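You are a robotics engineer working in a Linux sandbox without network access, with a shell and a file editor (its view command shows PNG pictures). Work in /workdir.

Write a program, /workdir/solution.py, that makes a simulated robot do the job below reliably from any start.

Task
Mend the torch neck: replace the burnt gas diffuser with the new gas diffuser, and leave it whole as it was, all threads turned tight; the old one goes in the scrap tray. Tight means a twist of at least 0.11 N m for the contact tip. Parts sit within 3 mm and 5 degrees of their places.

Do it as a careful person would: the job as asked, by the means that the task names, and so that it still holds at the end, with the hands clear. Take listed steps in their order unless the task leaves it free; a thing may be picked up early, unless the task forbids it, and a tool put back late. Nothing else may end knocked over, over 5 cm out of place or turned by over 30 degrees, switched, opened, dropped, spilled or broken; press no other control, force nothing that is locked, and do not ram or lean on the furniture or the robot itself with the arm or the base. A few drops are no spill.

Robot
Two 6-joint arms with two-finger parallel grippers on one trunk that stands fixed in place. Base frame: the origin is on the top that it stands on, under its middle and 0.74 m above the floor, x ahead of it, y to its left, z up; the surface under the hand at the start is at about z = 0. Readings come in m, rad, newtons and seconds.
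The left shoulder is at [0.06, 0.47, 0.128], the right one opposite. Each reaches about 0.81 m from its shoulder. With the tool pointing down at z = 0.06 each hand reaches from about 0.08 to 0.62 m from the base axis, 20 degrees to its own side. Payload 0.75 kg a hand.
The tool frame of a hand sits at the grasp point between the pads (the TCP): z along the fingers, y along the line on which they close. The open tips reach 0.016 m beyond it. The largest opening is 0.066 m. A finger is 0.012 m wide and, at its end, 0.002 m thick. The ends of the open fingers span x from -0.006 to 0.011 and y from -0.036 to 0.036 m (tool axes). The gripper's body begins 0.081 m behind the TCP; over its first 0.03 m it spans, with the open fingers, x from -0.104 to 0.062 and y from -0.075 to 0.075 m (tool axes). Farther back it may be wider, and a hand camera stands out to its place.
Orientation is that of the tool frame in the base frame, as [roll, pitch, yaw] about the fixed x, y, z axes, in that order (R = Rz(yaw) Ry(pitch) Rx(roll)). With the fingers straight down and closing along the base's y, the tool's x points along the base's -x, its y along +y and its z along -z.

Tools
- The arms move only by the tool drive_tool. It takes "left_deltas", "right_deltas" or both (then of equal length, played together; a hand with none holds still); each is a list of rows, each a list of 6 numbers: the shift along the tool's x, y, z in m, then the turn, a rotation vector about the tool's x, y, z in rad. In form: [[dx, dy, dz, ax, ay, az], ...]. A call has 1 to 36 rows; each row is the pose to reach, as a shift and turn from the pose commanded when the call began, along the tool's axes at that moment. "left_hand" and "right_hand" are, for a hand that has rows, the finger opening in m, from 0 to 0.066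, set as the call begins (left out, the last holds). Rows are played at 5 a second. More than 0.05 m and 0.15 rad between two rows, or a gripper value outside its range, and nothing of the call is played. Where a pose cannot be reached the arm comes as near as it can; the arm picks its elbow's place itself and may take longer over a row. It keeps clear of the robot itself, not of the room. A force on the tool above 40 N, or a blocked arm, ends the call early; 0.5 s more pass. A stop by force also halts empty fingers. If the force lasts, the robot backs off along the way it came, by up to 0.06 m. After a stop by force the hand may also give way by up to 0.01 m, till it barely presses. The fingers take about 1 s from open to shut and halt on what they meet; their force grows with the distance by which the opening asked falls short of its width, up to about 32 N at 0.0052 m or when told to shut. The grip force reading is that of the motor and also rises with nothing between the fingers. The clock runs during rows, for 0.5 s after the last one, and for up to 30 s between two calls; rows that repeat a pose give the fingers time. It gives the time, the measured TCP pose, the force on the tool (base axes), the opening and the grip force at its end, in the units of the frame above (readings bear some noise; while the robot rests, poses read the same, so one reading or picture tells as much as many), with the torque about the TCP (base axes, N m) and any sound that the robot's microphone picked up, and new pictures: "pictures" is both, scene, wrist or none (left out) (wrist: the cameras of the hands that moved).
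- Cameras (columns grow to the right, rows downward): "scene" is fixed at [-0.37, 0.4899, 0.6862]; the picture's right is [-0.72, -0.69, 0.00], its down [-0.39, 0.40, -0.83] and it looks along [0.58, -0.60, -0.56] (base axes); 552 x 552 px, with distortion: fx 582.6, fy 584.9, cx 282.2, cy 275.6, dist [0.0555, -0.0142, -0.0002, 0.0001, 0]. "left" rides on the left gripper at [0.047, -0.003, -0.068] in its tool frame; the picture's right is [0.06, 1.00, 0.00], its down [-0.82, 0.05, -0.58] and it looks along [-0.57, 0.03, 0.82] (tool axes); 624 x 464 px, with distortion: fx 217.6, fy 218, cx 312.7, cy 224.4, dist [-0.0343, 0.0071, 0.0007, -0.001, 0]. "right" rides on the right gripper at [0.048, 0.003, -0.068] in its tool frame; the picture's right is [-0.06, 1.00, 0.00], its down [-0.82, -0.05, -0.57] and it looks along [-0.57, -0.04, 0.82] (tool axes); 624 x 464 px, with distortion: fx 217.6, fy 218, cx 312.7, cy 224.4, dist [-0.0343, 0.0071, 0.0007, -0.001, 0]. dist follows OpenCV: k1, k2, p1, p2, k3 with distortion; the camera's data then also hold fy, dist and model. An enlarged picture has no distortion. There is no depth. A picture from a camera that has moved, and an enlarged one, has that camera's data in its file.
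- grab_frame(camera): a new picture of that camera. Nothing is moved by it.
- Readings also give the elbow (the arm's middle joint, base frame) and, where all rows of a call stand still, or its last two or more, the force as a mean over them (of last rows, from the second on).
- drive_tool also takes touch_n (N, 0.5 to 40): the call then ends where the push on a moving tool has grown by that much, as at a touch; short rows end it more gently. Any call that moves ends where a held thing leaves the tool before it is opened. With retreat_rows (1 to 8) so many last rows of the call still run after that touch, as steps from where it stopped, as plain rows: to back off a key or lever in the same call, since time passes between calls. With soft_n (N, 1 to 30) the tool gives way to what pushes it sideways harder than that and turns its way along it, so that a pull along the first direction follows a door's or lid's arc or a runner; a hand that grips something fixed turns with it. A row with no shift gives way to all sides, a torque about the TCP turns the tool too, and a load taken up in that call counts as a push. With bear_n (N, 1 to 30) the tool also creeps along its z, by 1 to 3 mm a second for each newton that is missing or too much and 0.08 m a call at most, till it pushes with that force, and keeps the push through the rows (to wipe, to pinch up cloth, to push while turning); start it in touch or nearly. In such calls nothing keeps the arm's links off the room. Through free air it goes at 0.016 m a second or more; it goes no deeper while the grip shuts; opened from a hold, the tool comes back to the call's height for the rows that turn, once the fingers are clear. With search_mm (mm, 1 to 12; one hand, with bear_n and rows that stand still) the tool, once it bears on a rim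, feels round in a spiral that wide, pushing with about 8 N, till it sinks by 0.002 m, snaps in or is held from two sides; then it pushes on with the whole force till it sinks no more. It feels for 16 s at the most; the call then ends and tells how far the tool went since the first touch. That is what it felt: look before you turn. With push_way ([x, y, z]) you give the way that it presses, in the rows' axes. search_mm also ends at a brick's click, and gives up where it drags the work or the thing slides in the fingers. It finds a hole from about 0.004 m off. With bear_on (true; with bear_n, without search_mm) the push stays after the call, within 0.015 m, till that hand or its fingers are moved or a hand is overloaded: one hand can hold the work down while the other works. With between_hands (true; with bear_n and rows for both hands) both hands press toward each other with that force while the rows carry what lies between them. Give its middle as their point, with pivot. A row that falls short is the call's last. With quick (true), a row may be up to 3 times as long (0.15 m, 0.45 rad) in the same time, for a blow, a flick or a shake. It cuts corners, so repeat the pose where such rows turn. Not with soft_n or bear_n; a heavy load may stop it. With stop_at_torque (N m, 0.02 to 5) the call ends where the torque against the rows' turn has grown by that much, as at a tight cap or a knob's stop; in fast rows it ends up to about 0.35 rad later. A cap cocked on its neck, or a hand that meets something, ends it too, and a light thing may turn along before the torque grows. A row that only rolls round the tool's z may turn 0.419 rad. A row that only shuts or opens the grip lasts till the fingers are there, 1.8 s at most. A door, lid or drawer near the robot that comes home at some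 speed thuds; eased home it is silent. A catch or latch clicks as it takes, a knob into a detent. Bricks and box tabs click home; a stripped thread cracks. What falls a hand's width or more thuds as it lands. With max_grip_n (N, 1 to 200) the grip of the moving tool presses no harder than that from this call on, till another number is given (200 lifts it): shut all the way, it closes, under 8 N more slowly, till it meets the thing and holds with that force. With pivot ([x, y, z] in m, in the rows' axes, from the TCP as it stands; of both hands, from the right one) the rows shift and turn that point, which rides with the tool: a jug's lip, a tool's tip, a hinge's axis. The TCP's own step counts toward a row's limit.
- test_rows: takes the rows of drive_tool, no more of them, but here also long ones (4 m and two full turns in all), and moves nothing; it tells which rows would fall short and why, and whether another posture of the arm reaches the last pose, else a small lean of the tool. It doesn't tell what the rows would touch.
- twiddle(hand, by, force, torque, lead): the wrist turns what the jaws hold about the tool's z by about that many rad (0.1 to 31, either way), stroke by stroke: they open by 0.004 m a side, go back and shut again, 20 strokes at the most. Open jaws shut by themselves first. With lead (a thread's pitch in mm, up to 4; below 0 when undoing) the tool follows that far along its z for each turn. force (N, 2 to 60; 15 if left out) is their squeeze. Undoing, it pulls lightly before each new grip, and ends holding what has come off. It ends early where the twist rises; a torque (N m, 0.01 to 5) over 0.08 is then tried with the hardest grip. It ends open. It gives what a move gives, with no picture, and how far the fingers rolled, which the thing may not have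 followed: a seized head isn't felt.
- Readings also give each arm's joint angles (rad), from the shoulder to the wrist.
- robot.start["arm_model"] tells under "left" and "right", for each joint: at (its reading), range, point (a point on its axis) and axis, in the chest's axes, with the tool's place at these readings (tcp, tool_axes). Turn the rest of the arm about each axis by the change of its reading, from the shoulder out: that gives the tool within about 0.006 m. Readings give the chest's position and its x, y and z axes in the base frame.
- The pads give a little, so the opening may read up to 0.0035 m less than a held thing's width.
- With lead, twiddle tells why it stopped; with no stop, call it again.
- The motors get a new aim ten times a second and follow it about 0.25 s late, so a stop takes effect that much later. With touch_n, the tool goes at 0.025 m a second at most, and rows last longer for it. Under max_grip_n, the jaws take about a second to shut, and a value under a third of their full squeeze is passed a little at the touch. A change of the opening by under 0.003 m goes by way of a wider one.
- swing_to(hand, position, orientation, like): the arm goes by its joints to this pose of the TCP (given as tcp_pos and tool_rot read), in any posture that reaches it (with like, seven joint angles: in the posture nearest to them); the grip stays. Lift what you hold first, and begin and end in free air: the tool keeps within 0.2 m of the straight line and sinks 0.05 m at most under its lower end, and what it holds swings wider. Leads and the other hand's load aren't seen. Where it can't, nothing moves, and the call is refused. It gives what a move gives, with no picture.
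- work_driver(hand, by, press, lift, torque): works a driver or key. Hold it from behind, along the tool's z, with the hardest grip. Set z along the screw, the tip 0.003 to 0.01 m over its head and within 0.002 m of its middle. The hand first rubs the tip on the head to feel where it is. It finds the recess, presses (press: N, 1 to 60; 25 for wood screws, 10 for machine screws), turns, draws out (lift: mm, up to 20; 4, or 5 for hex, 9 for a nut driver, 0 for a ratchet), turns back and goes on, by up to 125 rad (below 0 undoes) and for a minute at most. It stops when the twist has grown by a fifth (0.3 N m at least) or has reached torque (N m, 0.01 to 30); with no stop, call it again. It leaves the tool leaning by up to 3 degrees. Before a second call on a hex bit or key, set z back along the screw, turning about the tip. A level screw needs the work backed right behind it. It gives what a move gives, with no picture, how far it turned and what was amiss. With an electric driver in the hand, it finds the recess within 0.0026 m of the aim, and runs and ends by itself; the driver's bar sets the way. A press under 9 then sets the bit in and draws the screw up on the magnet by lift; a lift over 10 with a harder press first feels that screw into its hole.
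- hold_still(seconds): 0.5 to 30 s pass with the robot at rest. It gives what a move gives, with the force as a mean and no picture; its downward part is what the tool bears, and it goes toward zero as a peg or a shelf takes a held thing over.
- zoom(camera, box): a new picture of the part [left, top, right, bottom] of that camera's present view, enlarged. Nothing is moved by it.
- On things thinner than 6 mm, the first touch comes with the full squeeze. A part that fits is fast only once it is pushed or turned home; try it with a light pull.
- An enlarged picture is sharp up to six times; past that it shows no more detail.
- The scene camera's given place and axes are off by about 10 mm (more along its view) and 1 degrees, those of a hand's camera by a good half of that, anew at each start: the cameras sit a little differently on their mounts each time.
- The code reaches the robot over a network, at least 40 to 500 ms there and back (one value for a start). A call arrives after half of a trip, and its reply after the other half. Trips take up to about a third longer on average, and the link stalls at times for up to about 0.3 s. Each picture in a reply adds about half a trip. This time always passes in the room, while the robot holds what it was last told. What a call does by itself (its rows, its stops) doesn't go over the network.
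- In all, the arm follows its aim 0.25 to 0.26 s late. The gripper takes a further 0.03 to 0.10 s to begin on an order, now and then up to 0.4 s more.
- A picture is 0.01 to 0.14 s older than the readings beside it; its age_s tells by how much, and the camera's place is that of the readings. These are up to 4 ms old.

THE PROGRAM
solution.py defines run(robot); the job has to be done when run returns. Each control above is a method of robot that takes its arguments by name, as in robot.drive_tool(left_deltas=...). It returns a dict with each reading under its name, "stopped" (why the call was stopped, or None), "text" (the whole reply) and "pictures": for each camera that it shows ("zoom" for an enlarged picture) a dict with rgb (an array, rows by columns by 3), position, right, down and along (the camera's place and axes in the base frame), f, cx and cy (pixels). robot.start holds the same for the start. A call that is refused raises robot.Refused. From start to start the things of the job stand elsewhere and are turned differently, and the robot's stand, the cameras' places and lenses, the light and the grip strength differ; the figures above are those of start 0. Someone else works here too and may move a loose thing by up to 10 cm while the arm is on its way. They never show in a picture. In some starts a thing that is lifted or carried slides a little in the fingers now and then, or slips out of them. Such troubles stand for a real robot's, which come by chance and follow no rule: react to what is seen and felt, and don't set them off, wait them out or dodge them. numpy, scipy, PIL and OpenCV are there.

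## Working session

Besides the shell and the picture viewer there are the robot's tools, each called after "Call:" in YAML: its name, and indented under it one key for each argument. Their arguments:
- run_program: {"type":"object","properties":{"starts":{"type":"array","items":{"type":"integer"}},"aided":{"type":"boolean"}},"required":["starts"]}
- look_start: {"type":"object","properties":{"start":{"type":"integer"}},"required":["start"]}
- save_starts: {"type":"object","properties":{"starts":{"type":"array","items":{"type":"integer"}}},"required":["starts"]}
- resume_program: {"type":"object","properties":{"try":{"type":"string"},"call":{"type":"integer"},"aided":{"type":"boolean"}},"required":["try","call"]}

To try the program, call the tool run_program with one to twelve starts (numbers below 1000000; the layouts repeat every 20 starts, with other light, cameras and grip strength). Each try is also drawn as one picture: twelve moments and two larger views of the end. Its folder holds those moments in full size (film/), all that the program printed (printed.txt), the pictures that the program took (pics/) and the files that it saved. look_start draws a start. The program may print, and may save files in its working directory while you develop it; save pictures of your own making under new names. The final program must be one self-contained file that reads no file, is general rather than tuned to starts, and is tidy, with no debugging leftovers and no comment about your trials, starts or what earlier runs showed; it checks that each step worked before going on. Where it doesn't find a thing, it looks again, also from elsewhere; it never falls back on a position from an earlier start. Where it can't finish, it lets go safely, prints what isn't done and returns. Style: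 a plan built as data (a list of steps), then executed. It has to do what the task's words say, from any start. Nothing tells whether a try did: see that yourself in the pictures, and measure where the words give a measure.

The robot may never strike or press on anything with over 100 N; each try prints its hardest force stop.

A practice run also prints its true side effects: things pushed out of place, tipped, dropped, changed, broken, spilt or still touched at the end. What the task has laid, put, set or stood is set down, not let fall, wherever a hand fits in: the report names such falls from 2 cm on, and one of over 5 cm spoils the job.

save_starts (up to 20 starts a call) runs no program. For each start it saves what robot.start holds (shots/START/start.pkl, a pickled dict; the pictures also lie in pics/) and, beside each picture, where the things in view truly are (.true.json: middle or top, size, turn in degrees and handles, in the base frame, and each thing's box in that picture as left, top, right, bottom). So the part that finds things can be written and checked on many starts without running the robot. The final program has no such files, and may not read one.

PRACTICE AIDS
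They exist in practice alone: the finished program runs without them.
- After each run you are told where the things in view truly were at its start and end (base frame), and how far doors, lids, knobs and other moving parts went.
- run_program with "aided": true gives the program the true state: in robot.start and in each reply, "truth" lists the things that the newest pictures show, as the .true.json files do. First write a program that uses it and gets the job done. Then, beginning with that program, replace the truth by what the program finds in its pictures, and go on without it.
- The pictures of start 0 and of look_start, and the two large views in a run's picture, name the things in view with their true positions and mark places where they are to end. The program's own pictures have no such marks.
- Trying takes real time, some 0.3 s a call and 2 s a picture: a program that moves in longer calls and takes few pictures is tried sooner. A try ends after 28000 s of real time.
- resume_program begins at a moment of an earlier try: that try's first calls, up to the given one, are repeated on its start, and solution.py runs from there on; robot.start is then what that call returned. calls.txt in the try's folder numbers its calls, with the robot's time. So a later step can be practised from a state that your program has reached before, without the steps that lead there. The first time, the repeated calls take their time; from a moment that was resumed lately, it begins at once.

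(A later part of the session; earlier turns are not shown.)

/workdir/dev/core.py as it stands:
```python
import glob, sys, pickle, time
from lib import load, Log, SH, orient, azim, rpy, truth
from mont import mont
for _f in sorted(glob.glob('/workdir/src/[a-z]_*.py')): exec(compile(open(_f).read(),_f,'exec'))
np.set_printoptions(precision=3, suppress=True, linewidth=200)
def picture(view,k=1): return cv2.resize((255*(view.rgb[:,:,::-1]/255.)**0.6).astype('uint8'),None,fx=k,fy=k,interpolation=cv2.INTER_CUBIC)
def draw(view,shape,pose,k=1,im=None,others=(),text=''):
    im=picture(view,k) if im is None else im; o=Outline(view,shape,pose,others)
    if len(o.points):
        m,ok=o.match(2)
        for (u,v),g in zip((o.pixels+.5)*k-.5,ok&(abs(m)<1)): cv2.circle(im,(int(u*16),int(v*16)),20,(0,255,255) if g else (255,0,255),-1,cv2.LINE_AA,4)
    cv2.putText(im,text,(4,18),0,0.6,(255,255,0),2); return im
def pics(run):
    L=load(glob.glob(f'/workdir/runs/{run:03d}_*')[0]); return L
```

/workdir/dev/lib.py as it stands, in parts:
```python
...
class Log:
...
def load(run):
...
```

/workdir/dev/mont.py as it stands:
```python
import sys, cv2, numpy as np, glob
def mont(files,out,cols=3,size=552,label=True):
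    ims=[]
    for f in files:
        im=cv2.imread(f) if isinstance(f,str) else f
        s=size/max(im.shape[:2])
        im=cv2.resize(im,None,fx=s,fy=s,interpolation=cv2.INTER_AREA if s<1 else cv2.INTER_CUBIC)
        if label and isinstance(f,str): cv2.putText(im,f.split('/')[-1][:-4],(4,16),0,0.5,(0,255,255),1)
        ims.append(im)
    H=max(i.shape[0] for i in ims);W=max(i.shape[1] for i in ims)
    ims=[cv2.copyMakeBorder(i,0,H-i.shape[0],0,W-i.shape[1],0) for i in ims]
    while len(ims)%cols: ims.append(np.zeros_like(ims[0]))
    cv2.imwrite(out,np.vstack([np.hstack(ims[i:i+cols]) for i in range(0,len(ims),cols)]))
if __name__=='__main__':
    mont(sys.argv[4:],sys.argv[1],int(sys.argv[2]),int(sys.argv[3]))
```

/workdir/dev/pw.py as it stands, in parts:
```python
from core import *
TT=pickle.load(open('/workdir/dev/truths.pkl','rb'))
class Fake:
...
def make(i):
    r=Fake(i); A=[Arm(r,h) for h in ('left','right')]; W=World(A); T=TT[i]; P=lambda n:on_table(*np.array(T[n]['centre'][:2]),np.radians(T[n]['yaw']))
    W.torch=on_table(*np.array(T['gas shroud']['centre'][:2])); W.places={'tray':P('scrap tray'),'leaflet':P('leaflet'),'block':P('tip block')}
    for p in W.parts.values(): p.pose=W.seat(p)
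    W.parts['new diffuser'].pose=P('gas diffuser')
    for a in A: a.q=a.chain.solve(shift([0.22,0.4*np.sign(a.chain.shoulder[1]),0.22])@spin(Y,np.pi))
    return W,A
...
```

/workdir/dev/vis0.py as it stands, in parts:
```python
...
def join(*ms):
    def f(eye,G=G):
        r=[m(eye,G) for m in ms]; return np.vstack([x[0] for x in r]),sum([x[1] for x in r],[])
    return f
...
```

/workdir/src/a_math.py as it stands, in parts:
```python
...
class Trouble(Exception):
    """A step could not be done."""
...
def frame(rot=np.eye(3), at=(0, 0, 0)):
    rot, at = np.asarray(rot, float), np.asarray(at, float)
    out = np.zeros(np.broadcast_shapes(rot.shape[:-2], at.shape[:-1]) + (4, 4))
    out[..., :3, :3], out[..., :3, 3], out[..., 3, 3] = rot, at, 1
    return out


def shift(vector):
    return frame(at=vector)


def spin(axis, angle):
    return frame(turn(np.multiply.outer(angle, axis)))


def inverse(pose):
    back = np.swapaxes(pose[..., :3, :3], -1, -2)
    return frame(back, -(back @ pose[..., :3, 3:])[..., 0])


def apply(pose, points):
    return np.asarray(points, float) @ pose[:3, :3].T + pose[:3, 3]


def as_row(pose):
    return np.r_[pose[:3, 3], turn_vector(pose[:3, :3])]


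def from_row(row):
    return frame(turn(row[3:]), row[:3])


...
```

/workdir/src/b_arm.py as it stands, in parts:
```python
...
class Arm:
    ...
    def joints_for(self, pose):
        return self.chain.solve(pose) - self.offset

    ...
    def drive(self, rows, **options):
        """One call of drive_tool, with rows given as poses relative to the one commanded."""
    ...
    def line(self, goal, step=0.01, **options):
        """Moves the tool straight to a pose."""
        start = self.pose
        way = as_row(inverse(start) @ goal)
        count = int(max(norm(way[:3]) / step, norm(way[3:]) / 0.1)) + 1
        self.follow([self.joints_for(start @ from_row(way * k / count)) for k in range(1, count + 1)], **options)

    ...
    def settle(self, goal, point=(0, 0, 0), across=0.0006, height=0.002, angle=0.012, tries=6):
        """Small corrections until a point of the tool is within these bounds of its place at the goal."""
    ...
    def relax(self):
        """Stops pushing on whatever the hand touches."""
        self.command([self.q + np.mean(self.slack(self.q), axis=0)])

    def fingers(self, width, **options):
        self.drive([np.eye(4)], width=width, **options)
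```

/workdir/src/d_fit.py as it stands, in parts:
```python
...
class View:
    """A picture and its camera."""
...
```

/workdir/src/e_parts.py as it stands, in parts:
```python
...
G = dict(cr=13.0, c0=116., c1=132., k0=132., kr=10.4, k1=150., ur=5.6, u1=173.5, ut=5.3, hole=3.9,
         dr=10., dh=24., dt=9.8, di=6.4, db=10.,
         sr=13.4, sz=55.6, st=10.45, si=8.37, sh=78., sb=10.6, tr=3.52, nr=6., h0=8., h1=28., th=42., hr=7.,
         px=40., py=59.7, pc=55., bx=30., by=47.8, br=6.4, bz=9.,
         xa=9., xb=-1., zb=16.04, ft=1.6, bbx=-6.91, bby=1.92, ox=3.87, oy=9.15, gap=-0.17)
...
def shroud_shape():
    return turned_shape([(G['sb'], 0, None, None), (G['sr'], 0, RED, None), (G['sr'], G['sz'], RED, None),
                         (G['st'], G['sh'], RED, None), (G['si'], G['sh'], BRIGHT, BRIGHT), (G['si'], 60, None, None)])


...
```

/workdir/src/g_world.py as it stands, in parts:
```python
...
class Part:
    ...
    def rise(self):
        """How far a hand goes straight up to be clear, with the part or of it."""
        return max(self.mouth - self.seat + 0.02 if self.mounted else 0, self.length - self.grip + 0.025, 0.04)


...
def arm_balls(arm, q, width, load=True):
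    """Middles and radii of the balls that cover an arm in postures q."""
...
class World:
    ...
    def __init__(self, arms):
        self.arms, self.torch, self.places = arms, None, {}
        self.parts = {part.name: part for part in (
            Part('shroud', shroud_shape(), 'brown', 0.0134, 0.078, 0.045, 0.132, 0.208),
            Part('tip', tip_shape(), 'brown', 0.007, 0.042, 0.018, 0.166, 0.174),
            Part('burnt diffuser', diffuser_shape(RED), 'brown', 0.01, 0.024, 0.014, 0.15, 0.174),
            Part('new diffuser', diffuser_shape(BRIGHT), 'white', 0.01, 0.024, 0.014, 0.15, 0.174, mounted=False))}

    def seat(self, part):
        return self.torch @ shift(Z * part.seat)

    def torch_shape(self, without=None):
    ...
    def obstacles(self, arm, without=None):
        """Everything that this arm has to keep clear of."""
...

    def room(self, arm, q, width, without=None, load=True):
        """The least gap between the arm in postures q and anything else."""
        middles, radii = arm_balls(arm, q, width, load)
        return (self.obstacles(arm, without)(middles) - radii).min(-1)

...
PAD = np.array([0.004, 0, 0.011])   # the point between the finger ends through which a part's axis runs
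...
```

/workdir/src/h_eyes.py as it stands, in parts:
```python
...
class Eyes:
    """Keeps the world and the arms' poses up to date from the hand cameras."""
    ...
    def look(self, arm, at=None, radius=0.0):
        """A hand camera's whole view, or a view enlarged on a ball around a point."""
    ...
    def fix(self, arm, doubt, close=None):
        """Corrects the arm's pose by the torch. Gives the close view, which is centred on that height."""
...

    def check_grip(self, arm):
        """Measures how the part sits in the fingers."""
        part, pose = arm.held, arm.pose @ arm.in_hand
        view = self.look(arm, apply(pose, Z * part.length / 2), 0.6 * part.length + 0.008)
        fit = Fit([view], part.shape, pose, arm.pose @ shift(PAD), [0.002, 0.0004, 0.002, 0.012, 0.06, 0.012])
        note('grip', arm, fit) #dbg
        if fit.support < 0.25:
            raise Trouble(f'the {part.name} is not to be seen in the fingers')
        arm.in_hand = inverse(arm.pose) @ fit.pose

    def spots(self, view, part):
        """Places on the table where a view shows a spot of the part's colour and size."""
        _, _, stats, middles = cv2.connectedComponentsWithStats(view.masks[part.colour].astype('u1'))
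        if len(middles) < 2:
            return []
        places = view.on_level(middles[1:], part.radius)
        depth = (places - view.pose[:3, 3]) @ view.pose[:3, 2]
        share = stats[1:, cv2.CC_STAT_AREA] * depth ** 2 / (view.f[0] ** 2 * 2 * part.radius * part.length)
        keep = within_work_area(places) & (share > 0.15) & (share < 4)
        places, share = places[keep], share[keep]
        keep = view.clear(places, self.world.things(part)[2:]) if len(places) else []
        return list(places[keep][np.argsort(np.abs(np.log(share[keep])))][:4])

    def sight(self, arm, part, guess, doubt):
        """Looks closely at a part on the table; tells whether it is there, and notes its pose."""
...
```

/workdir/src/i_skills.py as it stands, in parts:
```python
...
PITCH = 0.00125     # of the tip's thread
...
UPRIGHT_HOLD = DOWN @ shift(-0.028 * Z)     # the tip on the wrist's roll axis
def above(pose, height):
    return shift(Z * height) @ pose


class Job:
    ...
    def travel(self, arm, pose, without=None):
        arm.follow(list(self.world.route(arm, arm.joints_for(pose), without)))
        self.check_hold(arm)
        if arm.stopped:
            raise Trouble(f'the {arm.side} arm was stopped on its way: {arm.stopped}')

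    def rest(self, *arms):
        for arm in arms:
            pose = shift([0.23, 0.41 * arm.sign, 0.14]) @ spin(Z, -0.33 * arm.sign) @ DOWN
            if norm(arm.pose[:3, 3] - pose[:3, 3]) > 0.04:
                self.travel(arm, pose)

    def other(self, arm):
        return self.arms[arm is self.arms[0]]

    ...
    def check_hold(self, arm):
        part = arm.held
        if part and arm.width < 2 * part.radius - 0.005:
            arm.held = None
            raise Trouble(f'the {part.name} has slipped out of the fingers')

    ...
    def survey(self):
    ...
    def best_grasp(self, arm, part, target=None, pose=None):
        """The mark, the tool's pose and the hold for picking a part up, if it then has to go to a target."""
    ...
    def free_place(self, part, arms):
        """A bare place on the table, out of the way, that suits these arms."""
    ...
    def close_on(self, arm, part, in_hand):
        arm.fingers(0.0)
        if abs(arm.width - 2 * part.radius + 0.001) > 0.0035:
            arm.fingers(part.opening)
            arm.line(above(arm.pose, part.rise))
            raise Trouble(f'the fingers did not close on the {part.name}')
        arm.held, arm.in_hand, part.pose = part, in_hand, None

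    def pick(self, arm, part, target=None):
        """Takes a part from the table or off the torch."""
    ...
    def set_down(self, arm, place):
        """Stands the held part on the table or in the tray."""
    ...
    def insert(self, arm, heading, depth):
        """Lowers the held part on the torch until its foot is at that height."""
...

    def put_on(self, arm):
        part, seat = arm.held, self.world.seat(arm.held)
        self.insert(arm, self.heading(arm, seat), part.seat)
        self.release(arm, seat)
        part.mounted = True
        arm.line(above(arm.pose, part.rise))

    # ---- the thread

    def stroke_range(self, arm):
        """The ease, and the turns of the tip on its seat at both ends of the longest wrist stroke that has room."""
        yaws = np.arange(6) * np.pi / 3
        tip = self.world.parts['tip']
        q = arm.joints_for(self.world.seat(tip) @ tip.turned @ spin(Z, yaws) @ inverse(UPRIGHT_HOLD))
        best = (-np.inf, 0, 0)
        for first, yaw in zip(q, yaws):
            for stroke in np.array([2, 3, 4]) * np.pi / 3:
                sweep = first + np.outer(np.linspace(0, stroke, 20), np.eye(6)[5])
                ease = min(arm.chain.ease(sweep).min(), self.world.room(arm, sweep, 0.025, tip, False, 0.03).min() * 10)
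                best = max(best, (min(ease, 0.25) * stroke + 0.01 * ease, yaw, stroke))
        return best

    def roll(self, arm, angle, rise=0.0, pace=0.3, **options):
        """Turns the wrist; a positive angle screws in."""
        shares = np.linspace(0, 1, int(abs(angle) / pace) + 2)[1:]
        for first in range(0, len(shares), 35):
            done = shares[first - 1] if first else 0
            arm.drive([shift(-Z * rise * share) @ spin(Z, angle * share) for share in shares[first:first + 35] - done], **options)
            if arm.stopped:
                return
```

```bash
cd /workdir; python - <<'E'
s=open('src/g_world.py').read()
s=s.replace("self.mouth - self.seat + 0.02 if self.mounted else 0, self.length - self.grip + 0.025, 0.04)","self.mouth - self.seat + 0.02, 0.045)")
s=s.replace("""    def room(self, arm, q, width, without=None, load=True):
        \"\"\"The least gap between the arm in postures q and anything else.\"\"\"
        middles, radii = arm_balls(arm, q, width, load)
        return (self.obstacles(arm, without)(middles) - radii).min(-1)""","""    def room(self, arm, q, width, without=None):
        \"\"\"The least gap between the arm in postures q and anything else.\"\"\"
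        middles, radii = arm_balls(arm, q, width)
        return (self.obstacles(arm, without)(middles) - radii).min(-1)""")
open('src/g_world.py','w').write(s)
s=open('src/i_skills.py').read()
a=s.index("    # ---- the thread")
s=s[:a]+'''    # ---- the thread

    def stroke_range(self, arm):
        """A mark for the best wrist stroke round the tip, the tool's pose where it begins, and its angle."""
        tip = self.world.parts['tip']
        tools = tip.pose @ spin(Z, np.arange(6) * np.pi / 3) @ inverse(UPRIGHT_HOLD)
        options = []
        for tool, stroke in ((tool, k * np.pi / 3) for tool in tools for k in (1, 2, 3, 4)):
            sweep = arm.joints_for(above(tool, 0.03)) + np.outer(np.linspace(0, stroke, 16), np.eye(6)[5])
            ease = min(arm.chain.ease(sweep).min(), 10 * self.world.room(arm, sweep, tip.opening, tip).min())
            options.append((min(ease, 0.15) * stroke + 0.2 * ease, tool, stroke))
        return max(options, key=lambda option: option[0])

    def roll(self, arm, angle, rise=0.0, pace=0.3, **options):
        """Turns the wrist; a positive angle screws in."""
        shares = np.linspace(0, 1, int(abs(angle) / pace) + 2)[1:]
        for first in range(0, len(shares), 35):
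            done = shares[first - 1] if first else 0
            rows = [shift(-Z * rise * share) @ spin(Z, angle * share) for share in shares[first:first + 35] - done]
            arm.drive(rows, **options)
            if arm.stopped:
                return

    def reach_round_tip(self, arm, undo):
        """Brings the open fingers round the tip's flats. Gives the tool's pose there and the stroke."""
        tip = self.world.parts['tip']
        self.rest(self.other(arm))
        arm.fingers(tip.opening)
        _, tool, stroke = self.stroke_range(arm)
        self.travel(arm, above(tool @ spin(Z, stroke / 2), 0.04))
        self.eyes.fix(arm, Eyes.FAR)
        self.eyes.measure_tip(arm)
        _, tool, stroke = self.stroke_range(arm)
        tool = tool @ spin(Z, stroke * undo)
        for height in (0.035, 0.012):
            arm.line(above(tool, height))
            self.eyes.fix(arm, Eyes.NEAR)
        return tool, stroke

    def grip_flats(self, arm, tool):
        tip = self.world.parts['tip']
        arm.line(tool)
        arm.settle(tool, across=0.0008, height=0.0025)
        arm.fingers(0.0)
        if not 0.0105 < arm.width < 0.017:
            arm.fingers(tip.opening)
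            arm.line(above(tool, tip.rise))
            raise Trouble('the fingers did not close on the tip')

    def unscrew(self):
        """Turns the tip out, stroke by stroke, until it follows a light pull."""
        arm, tip = self.tip_arm, self.world.parts['tip']
        tool, stroke = self.reach_round_tip(arm, undo=True)
        rise = PITCH * stroke / (2 * np.pi)
        for _ in range(int(8 * PITCH / rise)):
            self.grip_flats(arm, tool)
            self.roll(arm, -stroke, rise + 0.001)
            before = arm.pose
            arm.line(above(before, 0.006), free=False)
            print('   pulled', (arm.pose - before)[:3, 3] * 1e3, arm.width, arm.moment) #dbg
            if (arm.pose - before)[2, 3] > 0.003 and arm.width > 0.01:
                arm.held, arm.in_hand, tip.pose, tip.mounted = tip, UPRIGHT_HOLD, None, False
                arm.line(above(arm.pose, 0.03), step=0.005)
                self.check_hold(arm)
                self.eyes.check_grip(arm)
                return
            arm.relax()
            arm.fingers(tip.opening)
            self.roll(arm, stroke)
            tool, tip.pose = above(tool, rise), above(tip.pose, rise)
        arm.line(above(tool, tip.rise))
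        raise Trouble('the tip does not come out')
'''
open('src/i_skills.py','w').write(s)
s=open('src/h_eyes.py').read()
s=s.replace("""    def spots(self""","""    def measure_tip(self, arm):
        \"\"\"Measures how high the tip stands on the torch and how its flats are turned.\"\"\"
        tip = self.world.parts['tip']
        view = self.look(arm, apply(tip.pose, Z * 0.02), 0.028)
        fit = Fit([view], tip.shape, tip.pose, tip.pose, [0.0004, 0.0004, 0.002, 0.004, 0.004, 0.25],
                  [self.world.torch_shape(tip).at(self.world.torch).solid])
        note('tip', arm, fit) #dbg
        if fit.support < 0.25:
            raise Trouble('the tip is not to be seen on the torch')
        row = as_row(inverse(tip.pose) @ fit.pose)
        tip.pose = tip.pose @ from_row(row * [0, 0, 1, 0, 0, 1])

    def spots(self""")
open('src/h_eyes.py','w').write(s)
E
cat >> dev/core.py <<'E'
import os
class D: robot=None; n=0; moves=False; truth={}
def note(tag,arm,fit):
    D.n+=1; x=fit.x*fit.spread*np.r_[1e3,1e3,1e3,57.3,57.3,57.3]; call=D.robot.n-1 if D.robot else 0
    print(f'  [{call}] {tag} {arm.side[0] if arm else ""} sup {fit.support:.2f}/{fit.count} x',' '.join(f'{v:.1f}' for v in x))
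    if D.robot:
        os.makedirs('ov',exist_ok=True); v=fit.views[-1]
        cv2.imwrite(f'ov/{call:03d}_{D.n}.jpg',draw(v,fit.shapes[-1],fit.pose,others=fit.others,text=f'{call} {tag} {fit.support:.2f}'))
        with open('log/fits.pkl','ab') as f: pickle.dump(dict(call=call,tag=tag,side=arm and arm.side,pose=fit.pose,guess=fit.guess,views=[w.pose for w in fit.views],tool=arm and arm.pose,read=arm and arm.read,width=arm and arm.width,held=arm and arm.held and arm.held.name,in_hand=arm and arm.in_hand,support=fit.support,state=D.job and {k:(p.mounted,p.pose) for k,p in D.job.world.parts.items()},torch=D.job.world.torch),f)
def note_move(arm,before,q,last):
    if D.moves: print(f'     [{D.robot.n-1}] {arm.side[0]} to',arm.chain.tool(q+arm.offset)[:3,3]*1e3,'miss',np.round((arm.chain.tool(arm.q)-arm.chain.tool(q))[:3,3]*1e3,1),'dq',np.round((q-before)*1e3).astype(int),'err',np.round((arm.q-q)*1e3).astype(int),arm.stopped or '')
def dump(job,name):
    S=dict(call=D.robot.n-1,arms=[{k:(v.name if k=='held' and v else v) for k,v in vars(a).items() if k not in('robot',)} for a in job.arms],
      parts={k:{a:b for a,b in vars(p).items() if a in('pose','mounted')} for k,p in job.world.parts.items()},torch=job.world.torch,places=job.world.places,
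      overview=[(dict(vars(v),screen=[])) for v in job.eyes.overview],tip_arm=job.tip_arm and job.tip_arm.side,extra={k:v for k,v in vars(job).items() if isinstance(v,(bool,int,float))})
    S['arms']=[dict(a,chain=vars(a['chain'])) for a in S['arms']]
    pickle.dump(S,open(name,'wb'))
def undump(job,name):
    S=pickle.load(open(name,'rb'))
    for a,s in zip(job.arms,S['arms']):
        vars(a.chain).update(s.pop('chain')); vars(a).update(s); a.held=a.held and job.world.parts[a.held]
        if S['tip_arm']==a.side: job.tip_arm=a
    for k,p in S['parts'].items(): vars(job.world.parts[k]).update(p)
    job.world.torch,job.world.places=S['torch'],S['places']; vars(job).update(S['extra'])
    for d in S['overview']: v=View.__new__(View); vars(v).update(d); job.eyes.overview.append(v)
    D.robot.n=S['call']+1
def start(robot,state=None):
    if state:
        run=os.path.dirname(state); first=pickle.load(open(run+'/log/all.pkl','rb'))[3]
        for p in first['pictures'].values(): p['rgb']=cv2.imdecode(p['rgb'],1)[:,:,::-1].copy()
        class R:
            start=first; Refused=robot.Refused
            def __getattr__(s,n): return getattr(robot,n)
        D.robot=Log(R())
    else: D.robot=Log(robot)
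    D.job=Job(D.robot)
    if state: undump(D.job,state)
    return D.job
E
cat > solution.py <<'E'
import sys; sys.path.insert(0,'/workdir/dev')
from core import *
def run(robot):
    J=start(robot); W=J.world; P=W.parts; L,R=J.arms; D.moves=True
    J.survey(); dump(J,'s1.pkl'); print(W.torch[:3,3],{k:v[:3,3] for k,v in W.places.items()},P['new diffuser'].pose)
    J.tip_arm=max(J.arms,key=lambda a:J.stroke_range(a)[0]); O=J.other(J.tip_arm); print('T',J.tip_arm.side)
    J.pick(O,P['shroud']); dump(J,'s2.pkl'); pl=J.free_place(P['shroud'],[O]); print(pl[:3,3]); J.set_down(O,pl); dump(J,'s3.pkl')
    J.unscrew(); dump(J,'s4.pkl')
    J.pick(O,P['burnt diffuser'],W.places['tray']@shift(Z*0.004)); dump(J,'s5.pkl')
    J.set_down(O,W.places['tray']@shift(Z*0.004)); dump(J,'s6.pkl')
    J.pick(O,P['new diffuser'],W.seat(P['new diffuser'])); dump(J,'s7.pkl')
    J.put_on(O); dump(J,'s8.pkl')
E
cd dev; python - <<'E'
from pw import *
import time
W,A=make(1); J=Job.__new__(Job); J.arms=A; J.world=W
for i in range(20):
    W,A=make(i); J.arms=A; J.world=W; t=time.time(); W.parts['shroud'].pose=None
    o=[J.stroke_range(a) for a in A]; print(i,[(round(m,2),round(np.degrees(s))) for m,_,s in o],round(time.time()-t,2), [round(J.best_grasp(a,W.parts['new diffuser'],W.seat(W.parts['new diffuser']))[0],2) for a in A])
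E
```

```text
0 [(np.float64(-0.32), 60), (np.float64(0.69), 240)] 0.08 [np.float64(0.57), np.float64(0.51)]
1 [(np.float64(-0.32), 60), (np.float64(0.69), 240)] 0.08 [np.float64(0.71), np.float64(0.81)]
2 [(np.float64(-0.32), 60), (np.float64(0.66), 240)] 0.09 [np.float64(0.84), np.float64(0.83)]
3 [(np.float64(-0.32), 60), (np.float64(0.69), 240)] 0.09 [np.float64(0.67), np.float64(0.81)]
4 [(np.float64(0.69), 240), (np.float64(-0.1), 60)] 0.08 [np.float64(0.58), np.float64(0.84)]
5 [(np.float64(-0.32), 60), (np.float64(0.68), 240)] 0.08 [np.float64(-0.02), np.float64(0.81)]
6 [(np.float64(0.69), 240), (np.float64(0.69), 240)] 0.08 [np.float64(0.71), np.float64(0.83)]
7 [(np.float64(0.69), 240), (np.float64(-0.32), 60)] 0.08 [np.float64(0.45), np.float64(-0.02)]
8 [(np.float64(0.69), 240), (np.float64(0.69), 240)] 0.08 [np.float64(0.27), np.float64(0.81)]
9 [(np.float64(-0.32), 60), (np.float64(0.69), 240)] 0.08 [np.float64(0.89), np.float64(0.82)]
10 [(np.float64(-0.32), 60), (np.float64(0.69), 240)] 0.08 [np.float64(0.72), np.float64(0.71)]
11 [(np.float64(-0.32), 60), (np.float64(0.69), 240)] 0.08 [np.float64(0.35), np.float64(0.81)]
12 [(np.float64(-0.32), 60), (np.float64(0.69), 240)] 0.08 [np.float64(0.85), np.float64(0.68)]
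13 [(np.float64(0.66), 240), (np.float64(0.66), 240)] 0.08 [np.float64(0.82), np.float64(0.82)]
14 [(np.float64(0.69), 240), (np.float64(-0.32), 60)] 0.08 [np.float64(0.58), np.float64(0.85)]
15 [(np.float64(-0.32), 60), (np.float64(0.69), 240)] 0.08 [np.float64(0.43), np.float64(0.81)]
16 [(np.float64(-0.32), 60), (np.float64(0.69), 240)] 0.08 [np.float64(0.0), np.float64(0.81)]
17 [(np.float64(0.69), 240), (np.float64(-0.32), 60)] 0.08 [np.float64(0.72), np.float64(0.85)]
18 [(np.float64(-0.32), 60), (np.float64(0.69), 240)] 0.08 [np.float64(0.14), np.float64(0.71)]
19 [(np.float64(-0.32), 60), (np.float64(0.69), 240)] 0.08 [np.float64(0.77), np.float64(0.82)]
```

Call:
run_program:
  starts: [1]
  aided: true

```text
start 1: the program crashed; ended at 112 s after 45 calls; force stops 0; side effects: none; picture: runs/020_start1/film.png
truly, at the start (base frame, m): gas diffuser middle [0.17, -0.079, 0.012], turned -43.0 degrees; gas shroud middle [0.24, -0.06, 0.171], turned -90.0 degrees; scrap tray top [0.164, 0.15, 0.004], turned -83.0 degrees; clipboard middle [0.52, -0.5, 0.009], turned -86.0 degrees; tip block middle [0.124, -0.232, 0.01], turned -55.0 degrees
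truly, at the end (base frame, m): gas diffuser middle [0.17, -0.079, 0.012], turned -43.0 degrees; contact tip middle [0.24, -0.06, 0.187], turned -90.0 degrees; gas shroud middle [0.379, 0.272, 0.039], turned -164.0 degrees; burnt gas diffuser middle [0.24, -0.06, 0.162], turned -90.0 degrees; scrap tray top [0.164, 0.15, 0.004], turned -83.0 degrees; tip block middle [0.124, -0.232, 0.01], turned -55.0 degrees; scrap tray middle [0.164, 0.15, 0.015], turned -83.0 degrees; clipboard middle [0.52, -0.5, 0.009], turned -86.0 degrees; leaflet middle [0.535, -0.04, 0.133], turned -82.0 degrees
  0.   ]), 'block': array([ 0.124, -0.233,  0.   ])} [[ 1.     0.     0.     0.173]
 [ 0.     1.     0.    -0.084]
 [ 0.     0.     1.     0.   ]
 [ 0.     0.     0.     1.   ]]
T right
     [24] l to [239.086 -61.016 283.607] miss [ 1.3 -1.8 -4.9] dq [ -957   800 -1091   221  -456  -301] err [  5  13  -9 -13   7   3] 
  [26] fix l sup 0.82/171 x 7.6 0.1 -4.2 -0.9 0.0 0.9
     [27] l to [239.623 -61.934 281.017] miss [0.7 0.4 0.7] dq [-15 -37  59  44 -24 -20] err [ 3 -3  3 -4 -5  4] 
     [28] l to [239.086 -61.016 199.607] miss [1.1 0.3 0.2] dq [  -4   22  243   86 -253 -110] err [  0  -1   3  12  -3 -11] 
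  [29] fix l sup 0.70/104 x 0.0 0.1 1.2 -0.2 0.1 0.2
     [30] l to [239.086 -61.016 187.607] miss [-0.3  0.4 -0.2] dq [ -1  14  21   9 -29 -11] err [ 1  0 -1 -8  5  9] 
     [32] l to [239.086 -61.016 283.607] miss [-1.2  1.6 -5.4] dq [  -2  -34 -276  -92  297  123] err [-2 -2 15  1 -2 -5] 
  [33] grip l sup 0.42/80 x 1.0 -0.3 1.0 -0.1 0.8 0.1
[0.39 0.27 0.  ]
     [36] l to [394.094 273.835  96.795] miss [ 2.8 -2.5  2.2] dq [1092  216  307 -872  722 2628] err [  0   2 -10 -10   0  12] 
  [37] grip l sup 0.31/82 x -0.1 -0.4 0.3 0.4 -1.0 -0.4
     [38] l to [394.35  273.654  75.012] miss [ 1.8 -2.8  2.5] dq [ -3  22  43  16 -65  26] err [ -3   2 -11  -7   5  -5] 
     [39] l to [394.35  273.654  74.637] miss [-0.7  0.  -0.8] dq [ 3 -1 11  7 -6  6] err [-1  1  1  1  0  1] 
     [40] l to [394.35  273.654  70.825] miss [-1.1  0.   2.5] dq [ 1  5  2 -1 -8  5] err [-1 -5  1  0  6 -1] 
     [41] l to [394.35  273.654  68.329] miss [-1.3 -0.1  4.8] dq [  1  10   2   0 -12   5] err [  1 -10   1  -4  10  -3] 
     [44] l to [392.982 273.59  153.093] miss [-1.2  1.3  1.2] dq [   0 -140 -126   -4  213 -160] err [ 2 -6  5  1  1  3] 
  [45] sight shroud l sup 0.09/92 x 4.2 -4.7 0.4 0.1 0.1 -0.0
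Traceback (most recent call last):
  File "solution.py", line 7, in run
    J.pick(O,P['shroud']); dump(J,'s2.pkl'); pl=J.free_place(P['shroud'],[O]); print(pl[:3,3]); J.set_down(O,pl); dump(J,'s3.pkl')
                                                                                                ~~~~~~~~~~^^^^^^
  File "/workdir/src/i_skills.py", line 173, in set_down
    raise Trouble(f'the {part.name} does not stand')
core.Trouble: the shroud does not stand
```

```bash
cd /workdir; cat > dev/o.py <<'E'
import sys,glob,cv2
sys.path.insert(0,'/workdir/dev')
from mont import mont
run=glob.glob(f'/workdir/runs/{sys.argv[1]}*')[0]; cols,size=int(sys.argv[2]),int(sys.argv[3]); sel=sys.argv[4:]
fs=sorted(glob.glob(run+'/ov/*.jpg'),key=lambda f:int(f.split('_')[-1][:-4]))
def ok(c): return not sel or any((int(s.split('-')[0])<=c<=int(s.split('-')[1])) if '-' in s else c==int(s) for s in sel)
mont([cv2.imread(f) for f in fs if ok(int(f.split('/')[-1].split('_')[0]))],'/workdir/dev/a.png',cols,size)
E
head -24 runs/020_start1/printed.txt; python dev/o.py 020 3 520 20-50
```

```text
     [1] l to [260. 140. 335.] miss [-1.   0.3  3.3] dq [-1027   514  -612    -2    91 -1029] err [-6 -5 -5  9  1 -2] 
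     [2] r to [ 260. -140.  335.] miss [-1.3  0.7  2.7] dq [1024  514 -612    2   89 1023] err [ 10   0 -10 -14   4   1] 
  [6] fingers l sup 0.90/180 x -1.0 3.4 2.3 -0.2 -0.4 -0.8
  [11] fingers r sup 0.83/173 x 0.0 2.5 -4.6 0.1 -0.0 -1.0
     [13] l to [ 80. 140. 335.] miss [1.5 1.2 2.5] dq [-476 -214  291  -13  -69 -482] err [ 7 -4 -4 -4  3  7] 
     [14] r to [  80. -140.  335.] miss [0.6 1.7 1.1] dq [ 474 -215  291   12  -67  477] err [-2  2 -6  1 -4  0] 
  [16] torch  sup 0.81/244 x 3.2 -2.2 -0.1 -0.0 -1.2 0.4
  [16] torch  sup 0.79/243 x -3.9 2.5 3.7 0.4 0.8 -1.2
  [16] torch  sup 0.94/72 x 2.1 -5.5 5.3 -0.7 -0.3 0.3
  [16] torch  sup 0.84/229 x -3.7 -4.0 -1.8 0.2 1.0 -1.1
  [17] sight new diffuser l sup 0.81/107 x -2.7 7.7 -4.5 -1.5 -1.5 -0.0
     [19] l to [230. 410. 140.] miss [-0.7 -0.5  2.5] dq [1160 -524 1127    7 -612 1478] err [-13 -13  -1   9   3 -15] 
     [21] r to [ 230. -410.  140.] miss [ 0.1 -1.2  4. ] dq [-1180  -536  1143    17  -601 -1492] err [ 1 -8 -9 -7 13  7] 
[ 0.242 -0.065  0.   ] {'tray': array([0.174, 0.143, 0.   ]), 'leaflet': array([ 0.537, -0.044,  0.   ]), 'block': array([ 0.124, -0.233,  0.   ])} [[ 1.     0.     0.     0.173]
 [ 0.     1.     0.    -0.084]
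 [ 0.     0.     1.     0.   ]
 [ 0.     0.     0.     1.   ]]
T right
     [24] l to [239.086 -61.016 283.607] miss [ 1.3 -1.8 -4.9] dq [ -957   800 -1091   221  -456  -301] err [  5  13  -9 -13   7   3] 
  [26] fix l sup 0.82/171 x 7.6 0.1 -4.2 -0.9 0.0 0.9
     [27] l to [239.623 -61.934 281.017] miss [0.7 0.4 0.7] dq [-15 -37  59  44 -24 -20] err [ 3 -3  3 -4 -5  4] 
     [28] l to [239.086 -61.016 199.607] miss [1.1 0.3 0.2] dq [  -4   22  243   86 -253 -110] err [  0  -1   3  12  -3 -11] 
  [29] fix l sup 0.70/104 x 0.0 0.1 1.2 -0.2 0.1 0.2
     [30] l to [239.086 -61.016 187.607] miss [-0.3  0.4 -0.2] dq [ -1  14  21   9 -29 -11] err [ 1  0 -1 -8  5  9] 
```

View /workdir/dev/a.png

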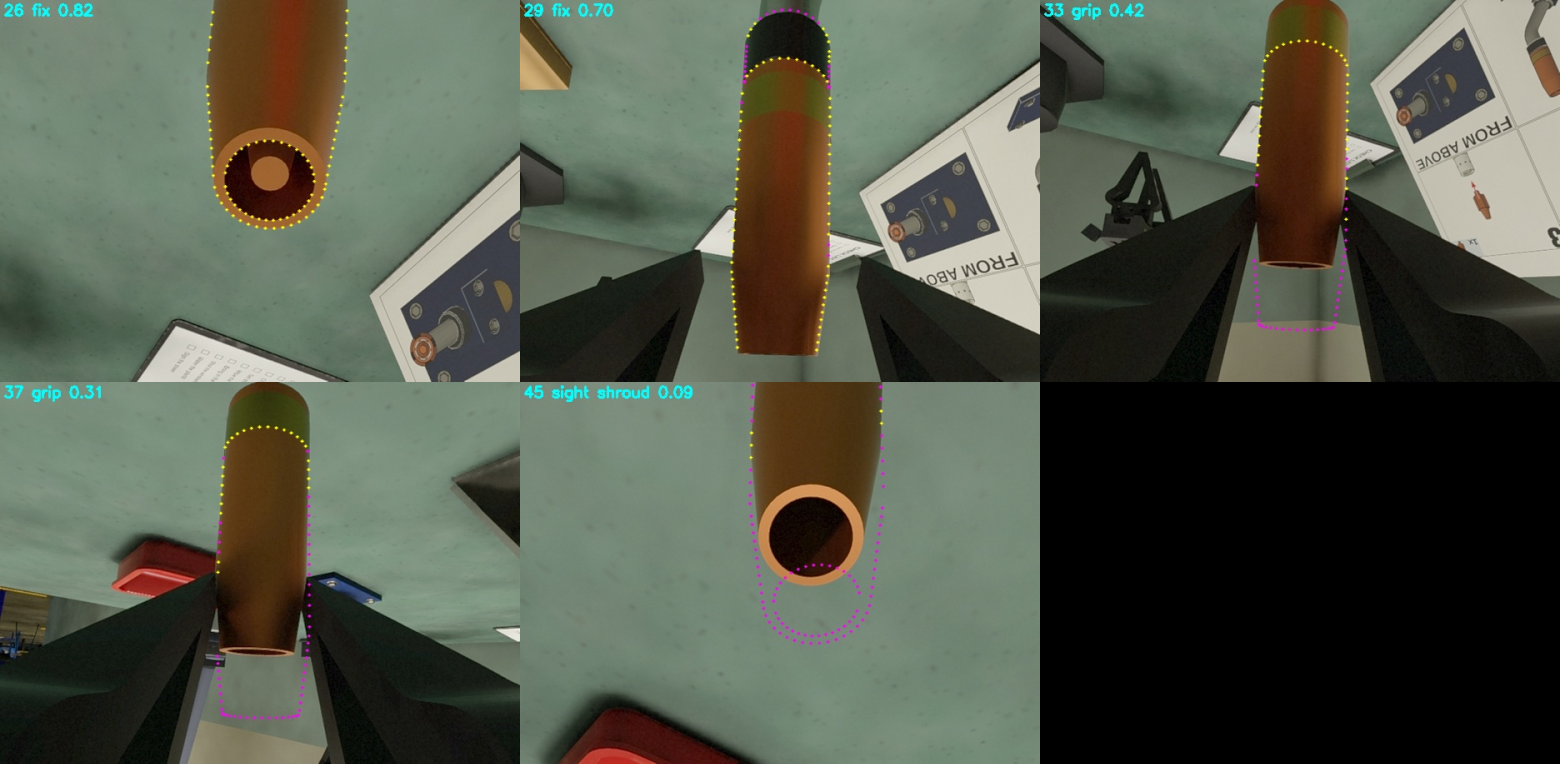

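```bash
cd /workdir; python - <<'E'
s=open('src/e_parts.py').read()
s=s.replace("""(G['sr'], 0, RED, None), (G['sr'], G['sz'], RED, None),""","""(G['sr'], 0, RED, None), (G['sr'], G['g0'], YELLOW, RED),
                         (G['sr'], G['g1'], RED, -RED), (G['sr'], G['sz'], RED, None),""").replace("sr=13.4,","g0=1.5, g1=14., sr=13.4,")
open('src/e_parts.py','w').write(s)
s=open('src/h_eyes.py').read()
a=s.index("    def check_grip"); b=s.index("    def measure_tip")
s=s[:a]+'''    def check_grip(self, arm):
        """Measures how the part sits in the fingers, in which it may have slid or swung."""
        part, pose = arm.held, arm.pose @ arm.in_hand
        view = self.look(arm, apply(pose, Z * part.length / 2), 0.55 * part.length + 0.014)
        pivot = arm.pose @ frame(np.c_[np.cross(Y, arm.in_hand[:3, 2]), Y, arm.in_hand[:3, 2]], PAD)
        pivot[:3, :3] = Rotation.from_matrix(pivot[:3, :3]).as_matrix()
        fit = Fit([view], part.shape, pose, pivot, [0.0015, 0.0004, 0.002 + 0.07 * part.length, 0.012, 0.07, 0.012])
        note('grip', arm, fit) #dbg
        if fit.support < 0.3:
            raise Trouble(f'the {part.name} is not to be seen in the fingers')
        arm.in_hand = inverse(arm.pose) @ fit.pose

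'''+s[b:]
open('src/h_eyes.py','w').write(s)
s=open('src/g_world.py').read()
s=s.replace("0.0134, 0.078, 0.045,","0.0134, 0.078, 0.038,")
open('src/g_world.py','w').write(s)
s=open('src/i_skills.py').read()
s=s.replace("""        arm.line(above(arm.pose, part.rise))
        if not self.eyes.sight(arm, part, part.pose, Eyes.NEAR):
            part.pose = None""","""        tool = arm.pose
        arm.line(above(tool, 0.015))
        stands = self.eyes.sight(arm, part, part.pose, Eyes.NEAR)
        arm.line(above(arm.pose, part.rise - 0.015))
        if not stands:
            part.pose = None""").replace("        tool = arm.pose\n        arm.line(above(tool, 0.015))","        arm.line(above(arm.pose, 0.015))")
open('src/i_skills.py','w').write(s)
E
sed -i 's/D.moves=True/D.moves=False/' solution.py
```

```text
(no output)
```

Call:
run_program:
  starts: [2]
  aided: true

```text
start 2: the program crashed; ended at 319 s after 149 calls; force stops 0; side effects: tn tip is still touched; picture: runs/021_start2/film.png
truly, at the start (base frame, m): gas diffuser middle [0.118, -0.215, 0.012], turned 131.0 degrees; contact tip middle [0.29, -0.01, 0.187], turned -90.0 degrees; gas shroud middle [0.29, -0.01, 0.171], turned -90.0 degrees; scrap tray top [0.254, 0.243, 0.004], turned -106.0 degrees; scrap tray middle [0.254, 0.243, 0.015], turned -106.0 degrees; tip block middle [0.357, -0.241, 0.01], turned -83.0 degrees; clipboard middle [0.57, -0.45, 0.009], turned -86.0 degrees
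truly, at the end (base frame, m): gas diffuser middle [0.118, -0.215, 0.012], turned 131.0 degrees; contact tip middle [0.227, -0.411, 0.129], turned -39.0 degrees; gas shroud middle [0.205, -0.18, 0.039], turned -103.0 degrees; burnt gas diffuser middle [0.271, 0.229, 0.016], turned -48.0 degrees; scrap tray top [0.258, 0.239, 0.004], turned -106.0 degrees; scrap tray middle [0.258, 0.239, 0.015], turned -106.0 degrees; tip block middle [0.357, -0.241, 0.01], turned -83.0 degrees; clipboard middle [0.57, -0.45, 0.009], turned -86.0 degrees; leaflet middle [0.544, -0.068, 0.133], turned -88.0 degrees
1
  [11] fingers r sup 0.79/178 x 1.6 -0.1 0.9 -0.2 -0.5 0.4
  [16] torch  sup 0.74/278 x -3.7 3.2 -3.4 1.6 -0.1 0.9
  [16] torch  sup 0.73/279 x 10.2 -0.7 -0.2 0.2 -0.9 0.3
  [16] torch  sup 0.94/51 x -0.1 -4.5 0.3 0.0 -0.0 0.7
  [16] torch  sup 0.30/12 x 1.1 -3.7 -0.1 -0.1 -0.0 -0.3
  [17] sight new diffuser l sup 0.88/108 x 0.7 0.6 -10.7 -0.5 -1.2 -0.0
[ 0.292 -0.009  0.   ] {'tray': array([0.269, 0.233, 0.   ]), 'leaflet': array([ 0.552, -0.081,  0.   ]), 'block': array([ 0.348, -0.246,  0.   ])} [[ 1.     0.     0.     0.113]
 [ 0.     1.     0.    -0.21 ]
 [ 0.     0.     1.     0.   ]
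 [ 0.     0.     0.     1.   ]]
T right
  [26] fix l sup 0.79/182 x 2.6 4.2 -0.6 -2.6 0.6 2.5
  [29] fix l sup 0.64/165 x 2.1 1.0 -0.3 0.1 0.3 -0.2
  [33] grip l sup 0.67/121 x 1.5 -0.0 0.9 -0.3 -0.7 -0.0
[ 0.21 -0.18  0.  ]
  [35] grip l sup 0.60/123 x -0.0 -0.1 -0.4 0.9 0.0 -0.0
  [47] sight shroud l sup 0.51/147 x -1.1 1.8 1.0 0.2 -0.1 0.0
  [55] fix r sup 0.61/641 x 0.1 3.4 0.1 0.8 -0.4 0.3
  [56] tip r sup 0.59/106 x 0.1 0.2 -0.1 0.0 0.0 0.2
  [58] fix r sup 0.63/277 x 1.1 -0.9 -0.3 -0.7 0.3 0.1
  [60] fix r sup 0.60/277 x 1.1 1.5 -0.8 0.0 0.0 0.0
   pulled [-0.052  0.055 -0.036] 0.0147 [ 0.39 -0.28 -0.04]
   pulled [ 0.068  0.01  -0.023] 0.0147 [ 0.32 -0.25  0.  ]
   pulled [ 0.046  0.046 -0.04 ] 0.0145 [ 0.38 -0.23  0.02]
   pulled [-0.018  0.145 -0.017] 0.0128 [ 0.41 -0.22 -0.03]
   pulled [ 0.067  0.105 -0.027] 0.0128 [ 0.38 -0.17 -0.02]
   pulled [-0.029  0.018 -0.024] 0.0128 [ 0.38 -0.33 -0.08]
   pulled [-0.122  0.228  3.768] 0.0128 [ 0.12 -0.13  0.03]
  [118] grip r sup 0.41/86 x 0.9 -1.0 -0.4 0.9 0.8 -0.2
  [125] fix l sup 0.64/511 x -3.8 2.1 2.0 -0.1 -1.7 -1.4
  [128] fix l sup 0.62/238 x -0.2 0.1 0.4 -0.1 0.0 -0.1
  [132] grip l sup 0.61/92 x 2.0 0.7 -0.8 0.0 -1.2 -0.0
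  [135] grip l sup 0.55/95 x -0.2 -0.5 -0.2 -0.2 0.5 -0.0
  [148] sight burnt diffuser l sup 0.23/106 x 1.9 2.8 1.5 -0.3 -0.0 -0.0
Traceback (most recent call last):
  File "solution.py", line 10, in run
    J.set_down(O,W.places['tray']@shift(Z*0.004)); dump(J,'s6.pkl')
    ~~~~~~~~~~^^^^^^^^^^^^^^^^^^^^^^^^^^^^^^^^^^^
  File "/workdir/src/i_skills.py", line 175, in set_down
    raise Trouble(f'the {part.name} does not stand')
core.Trouble: the burnt diffuser does not stand
```

```bash
cd /workdir; python dev/o.py 021 4 400 29-150
```

```text
(no output)
```

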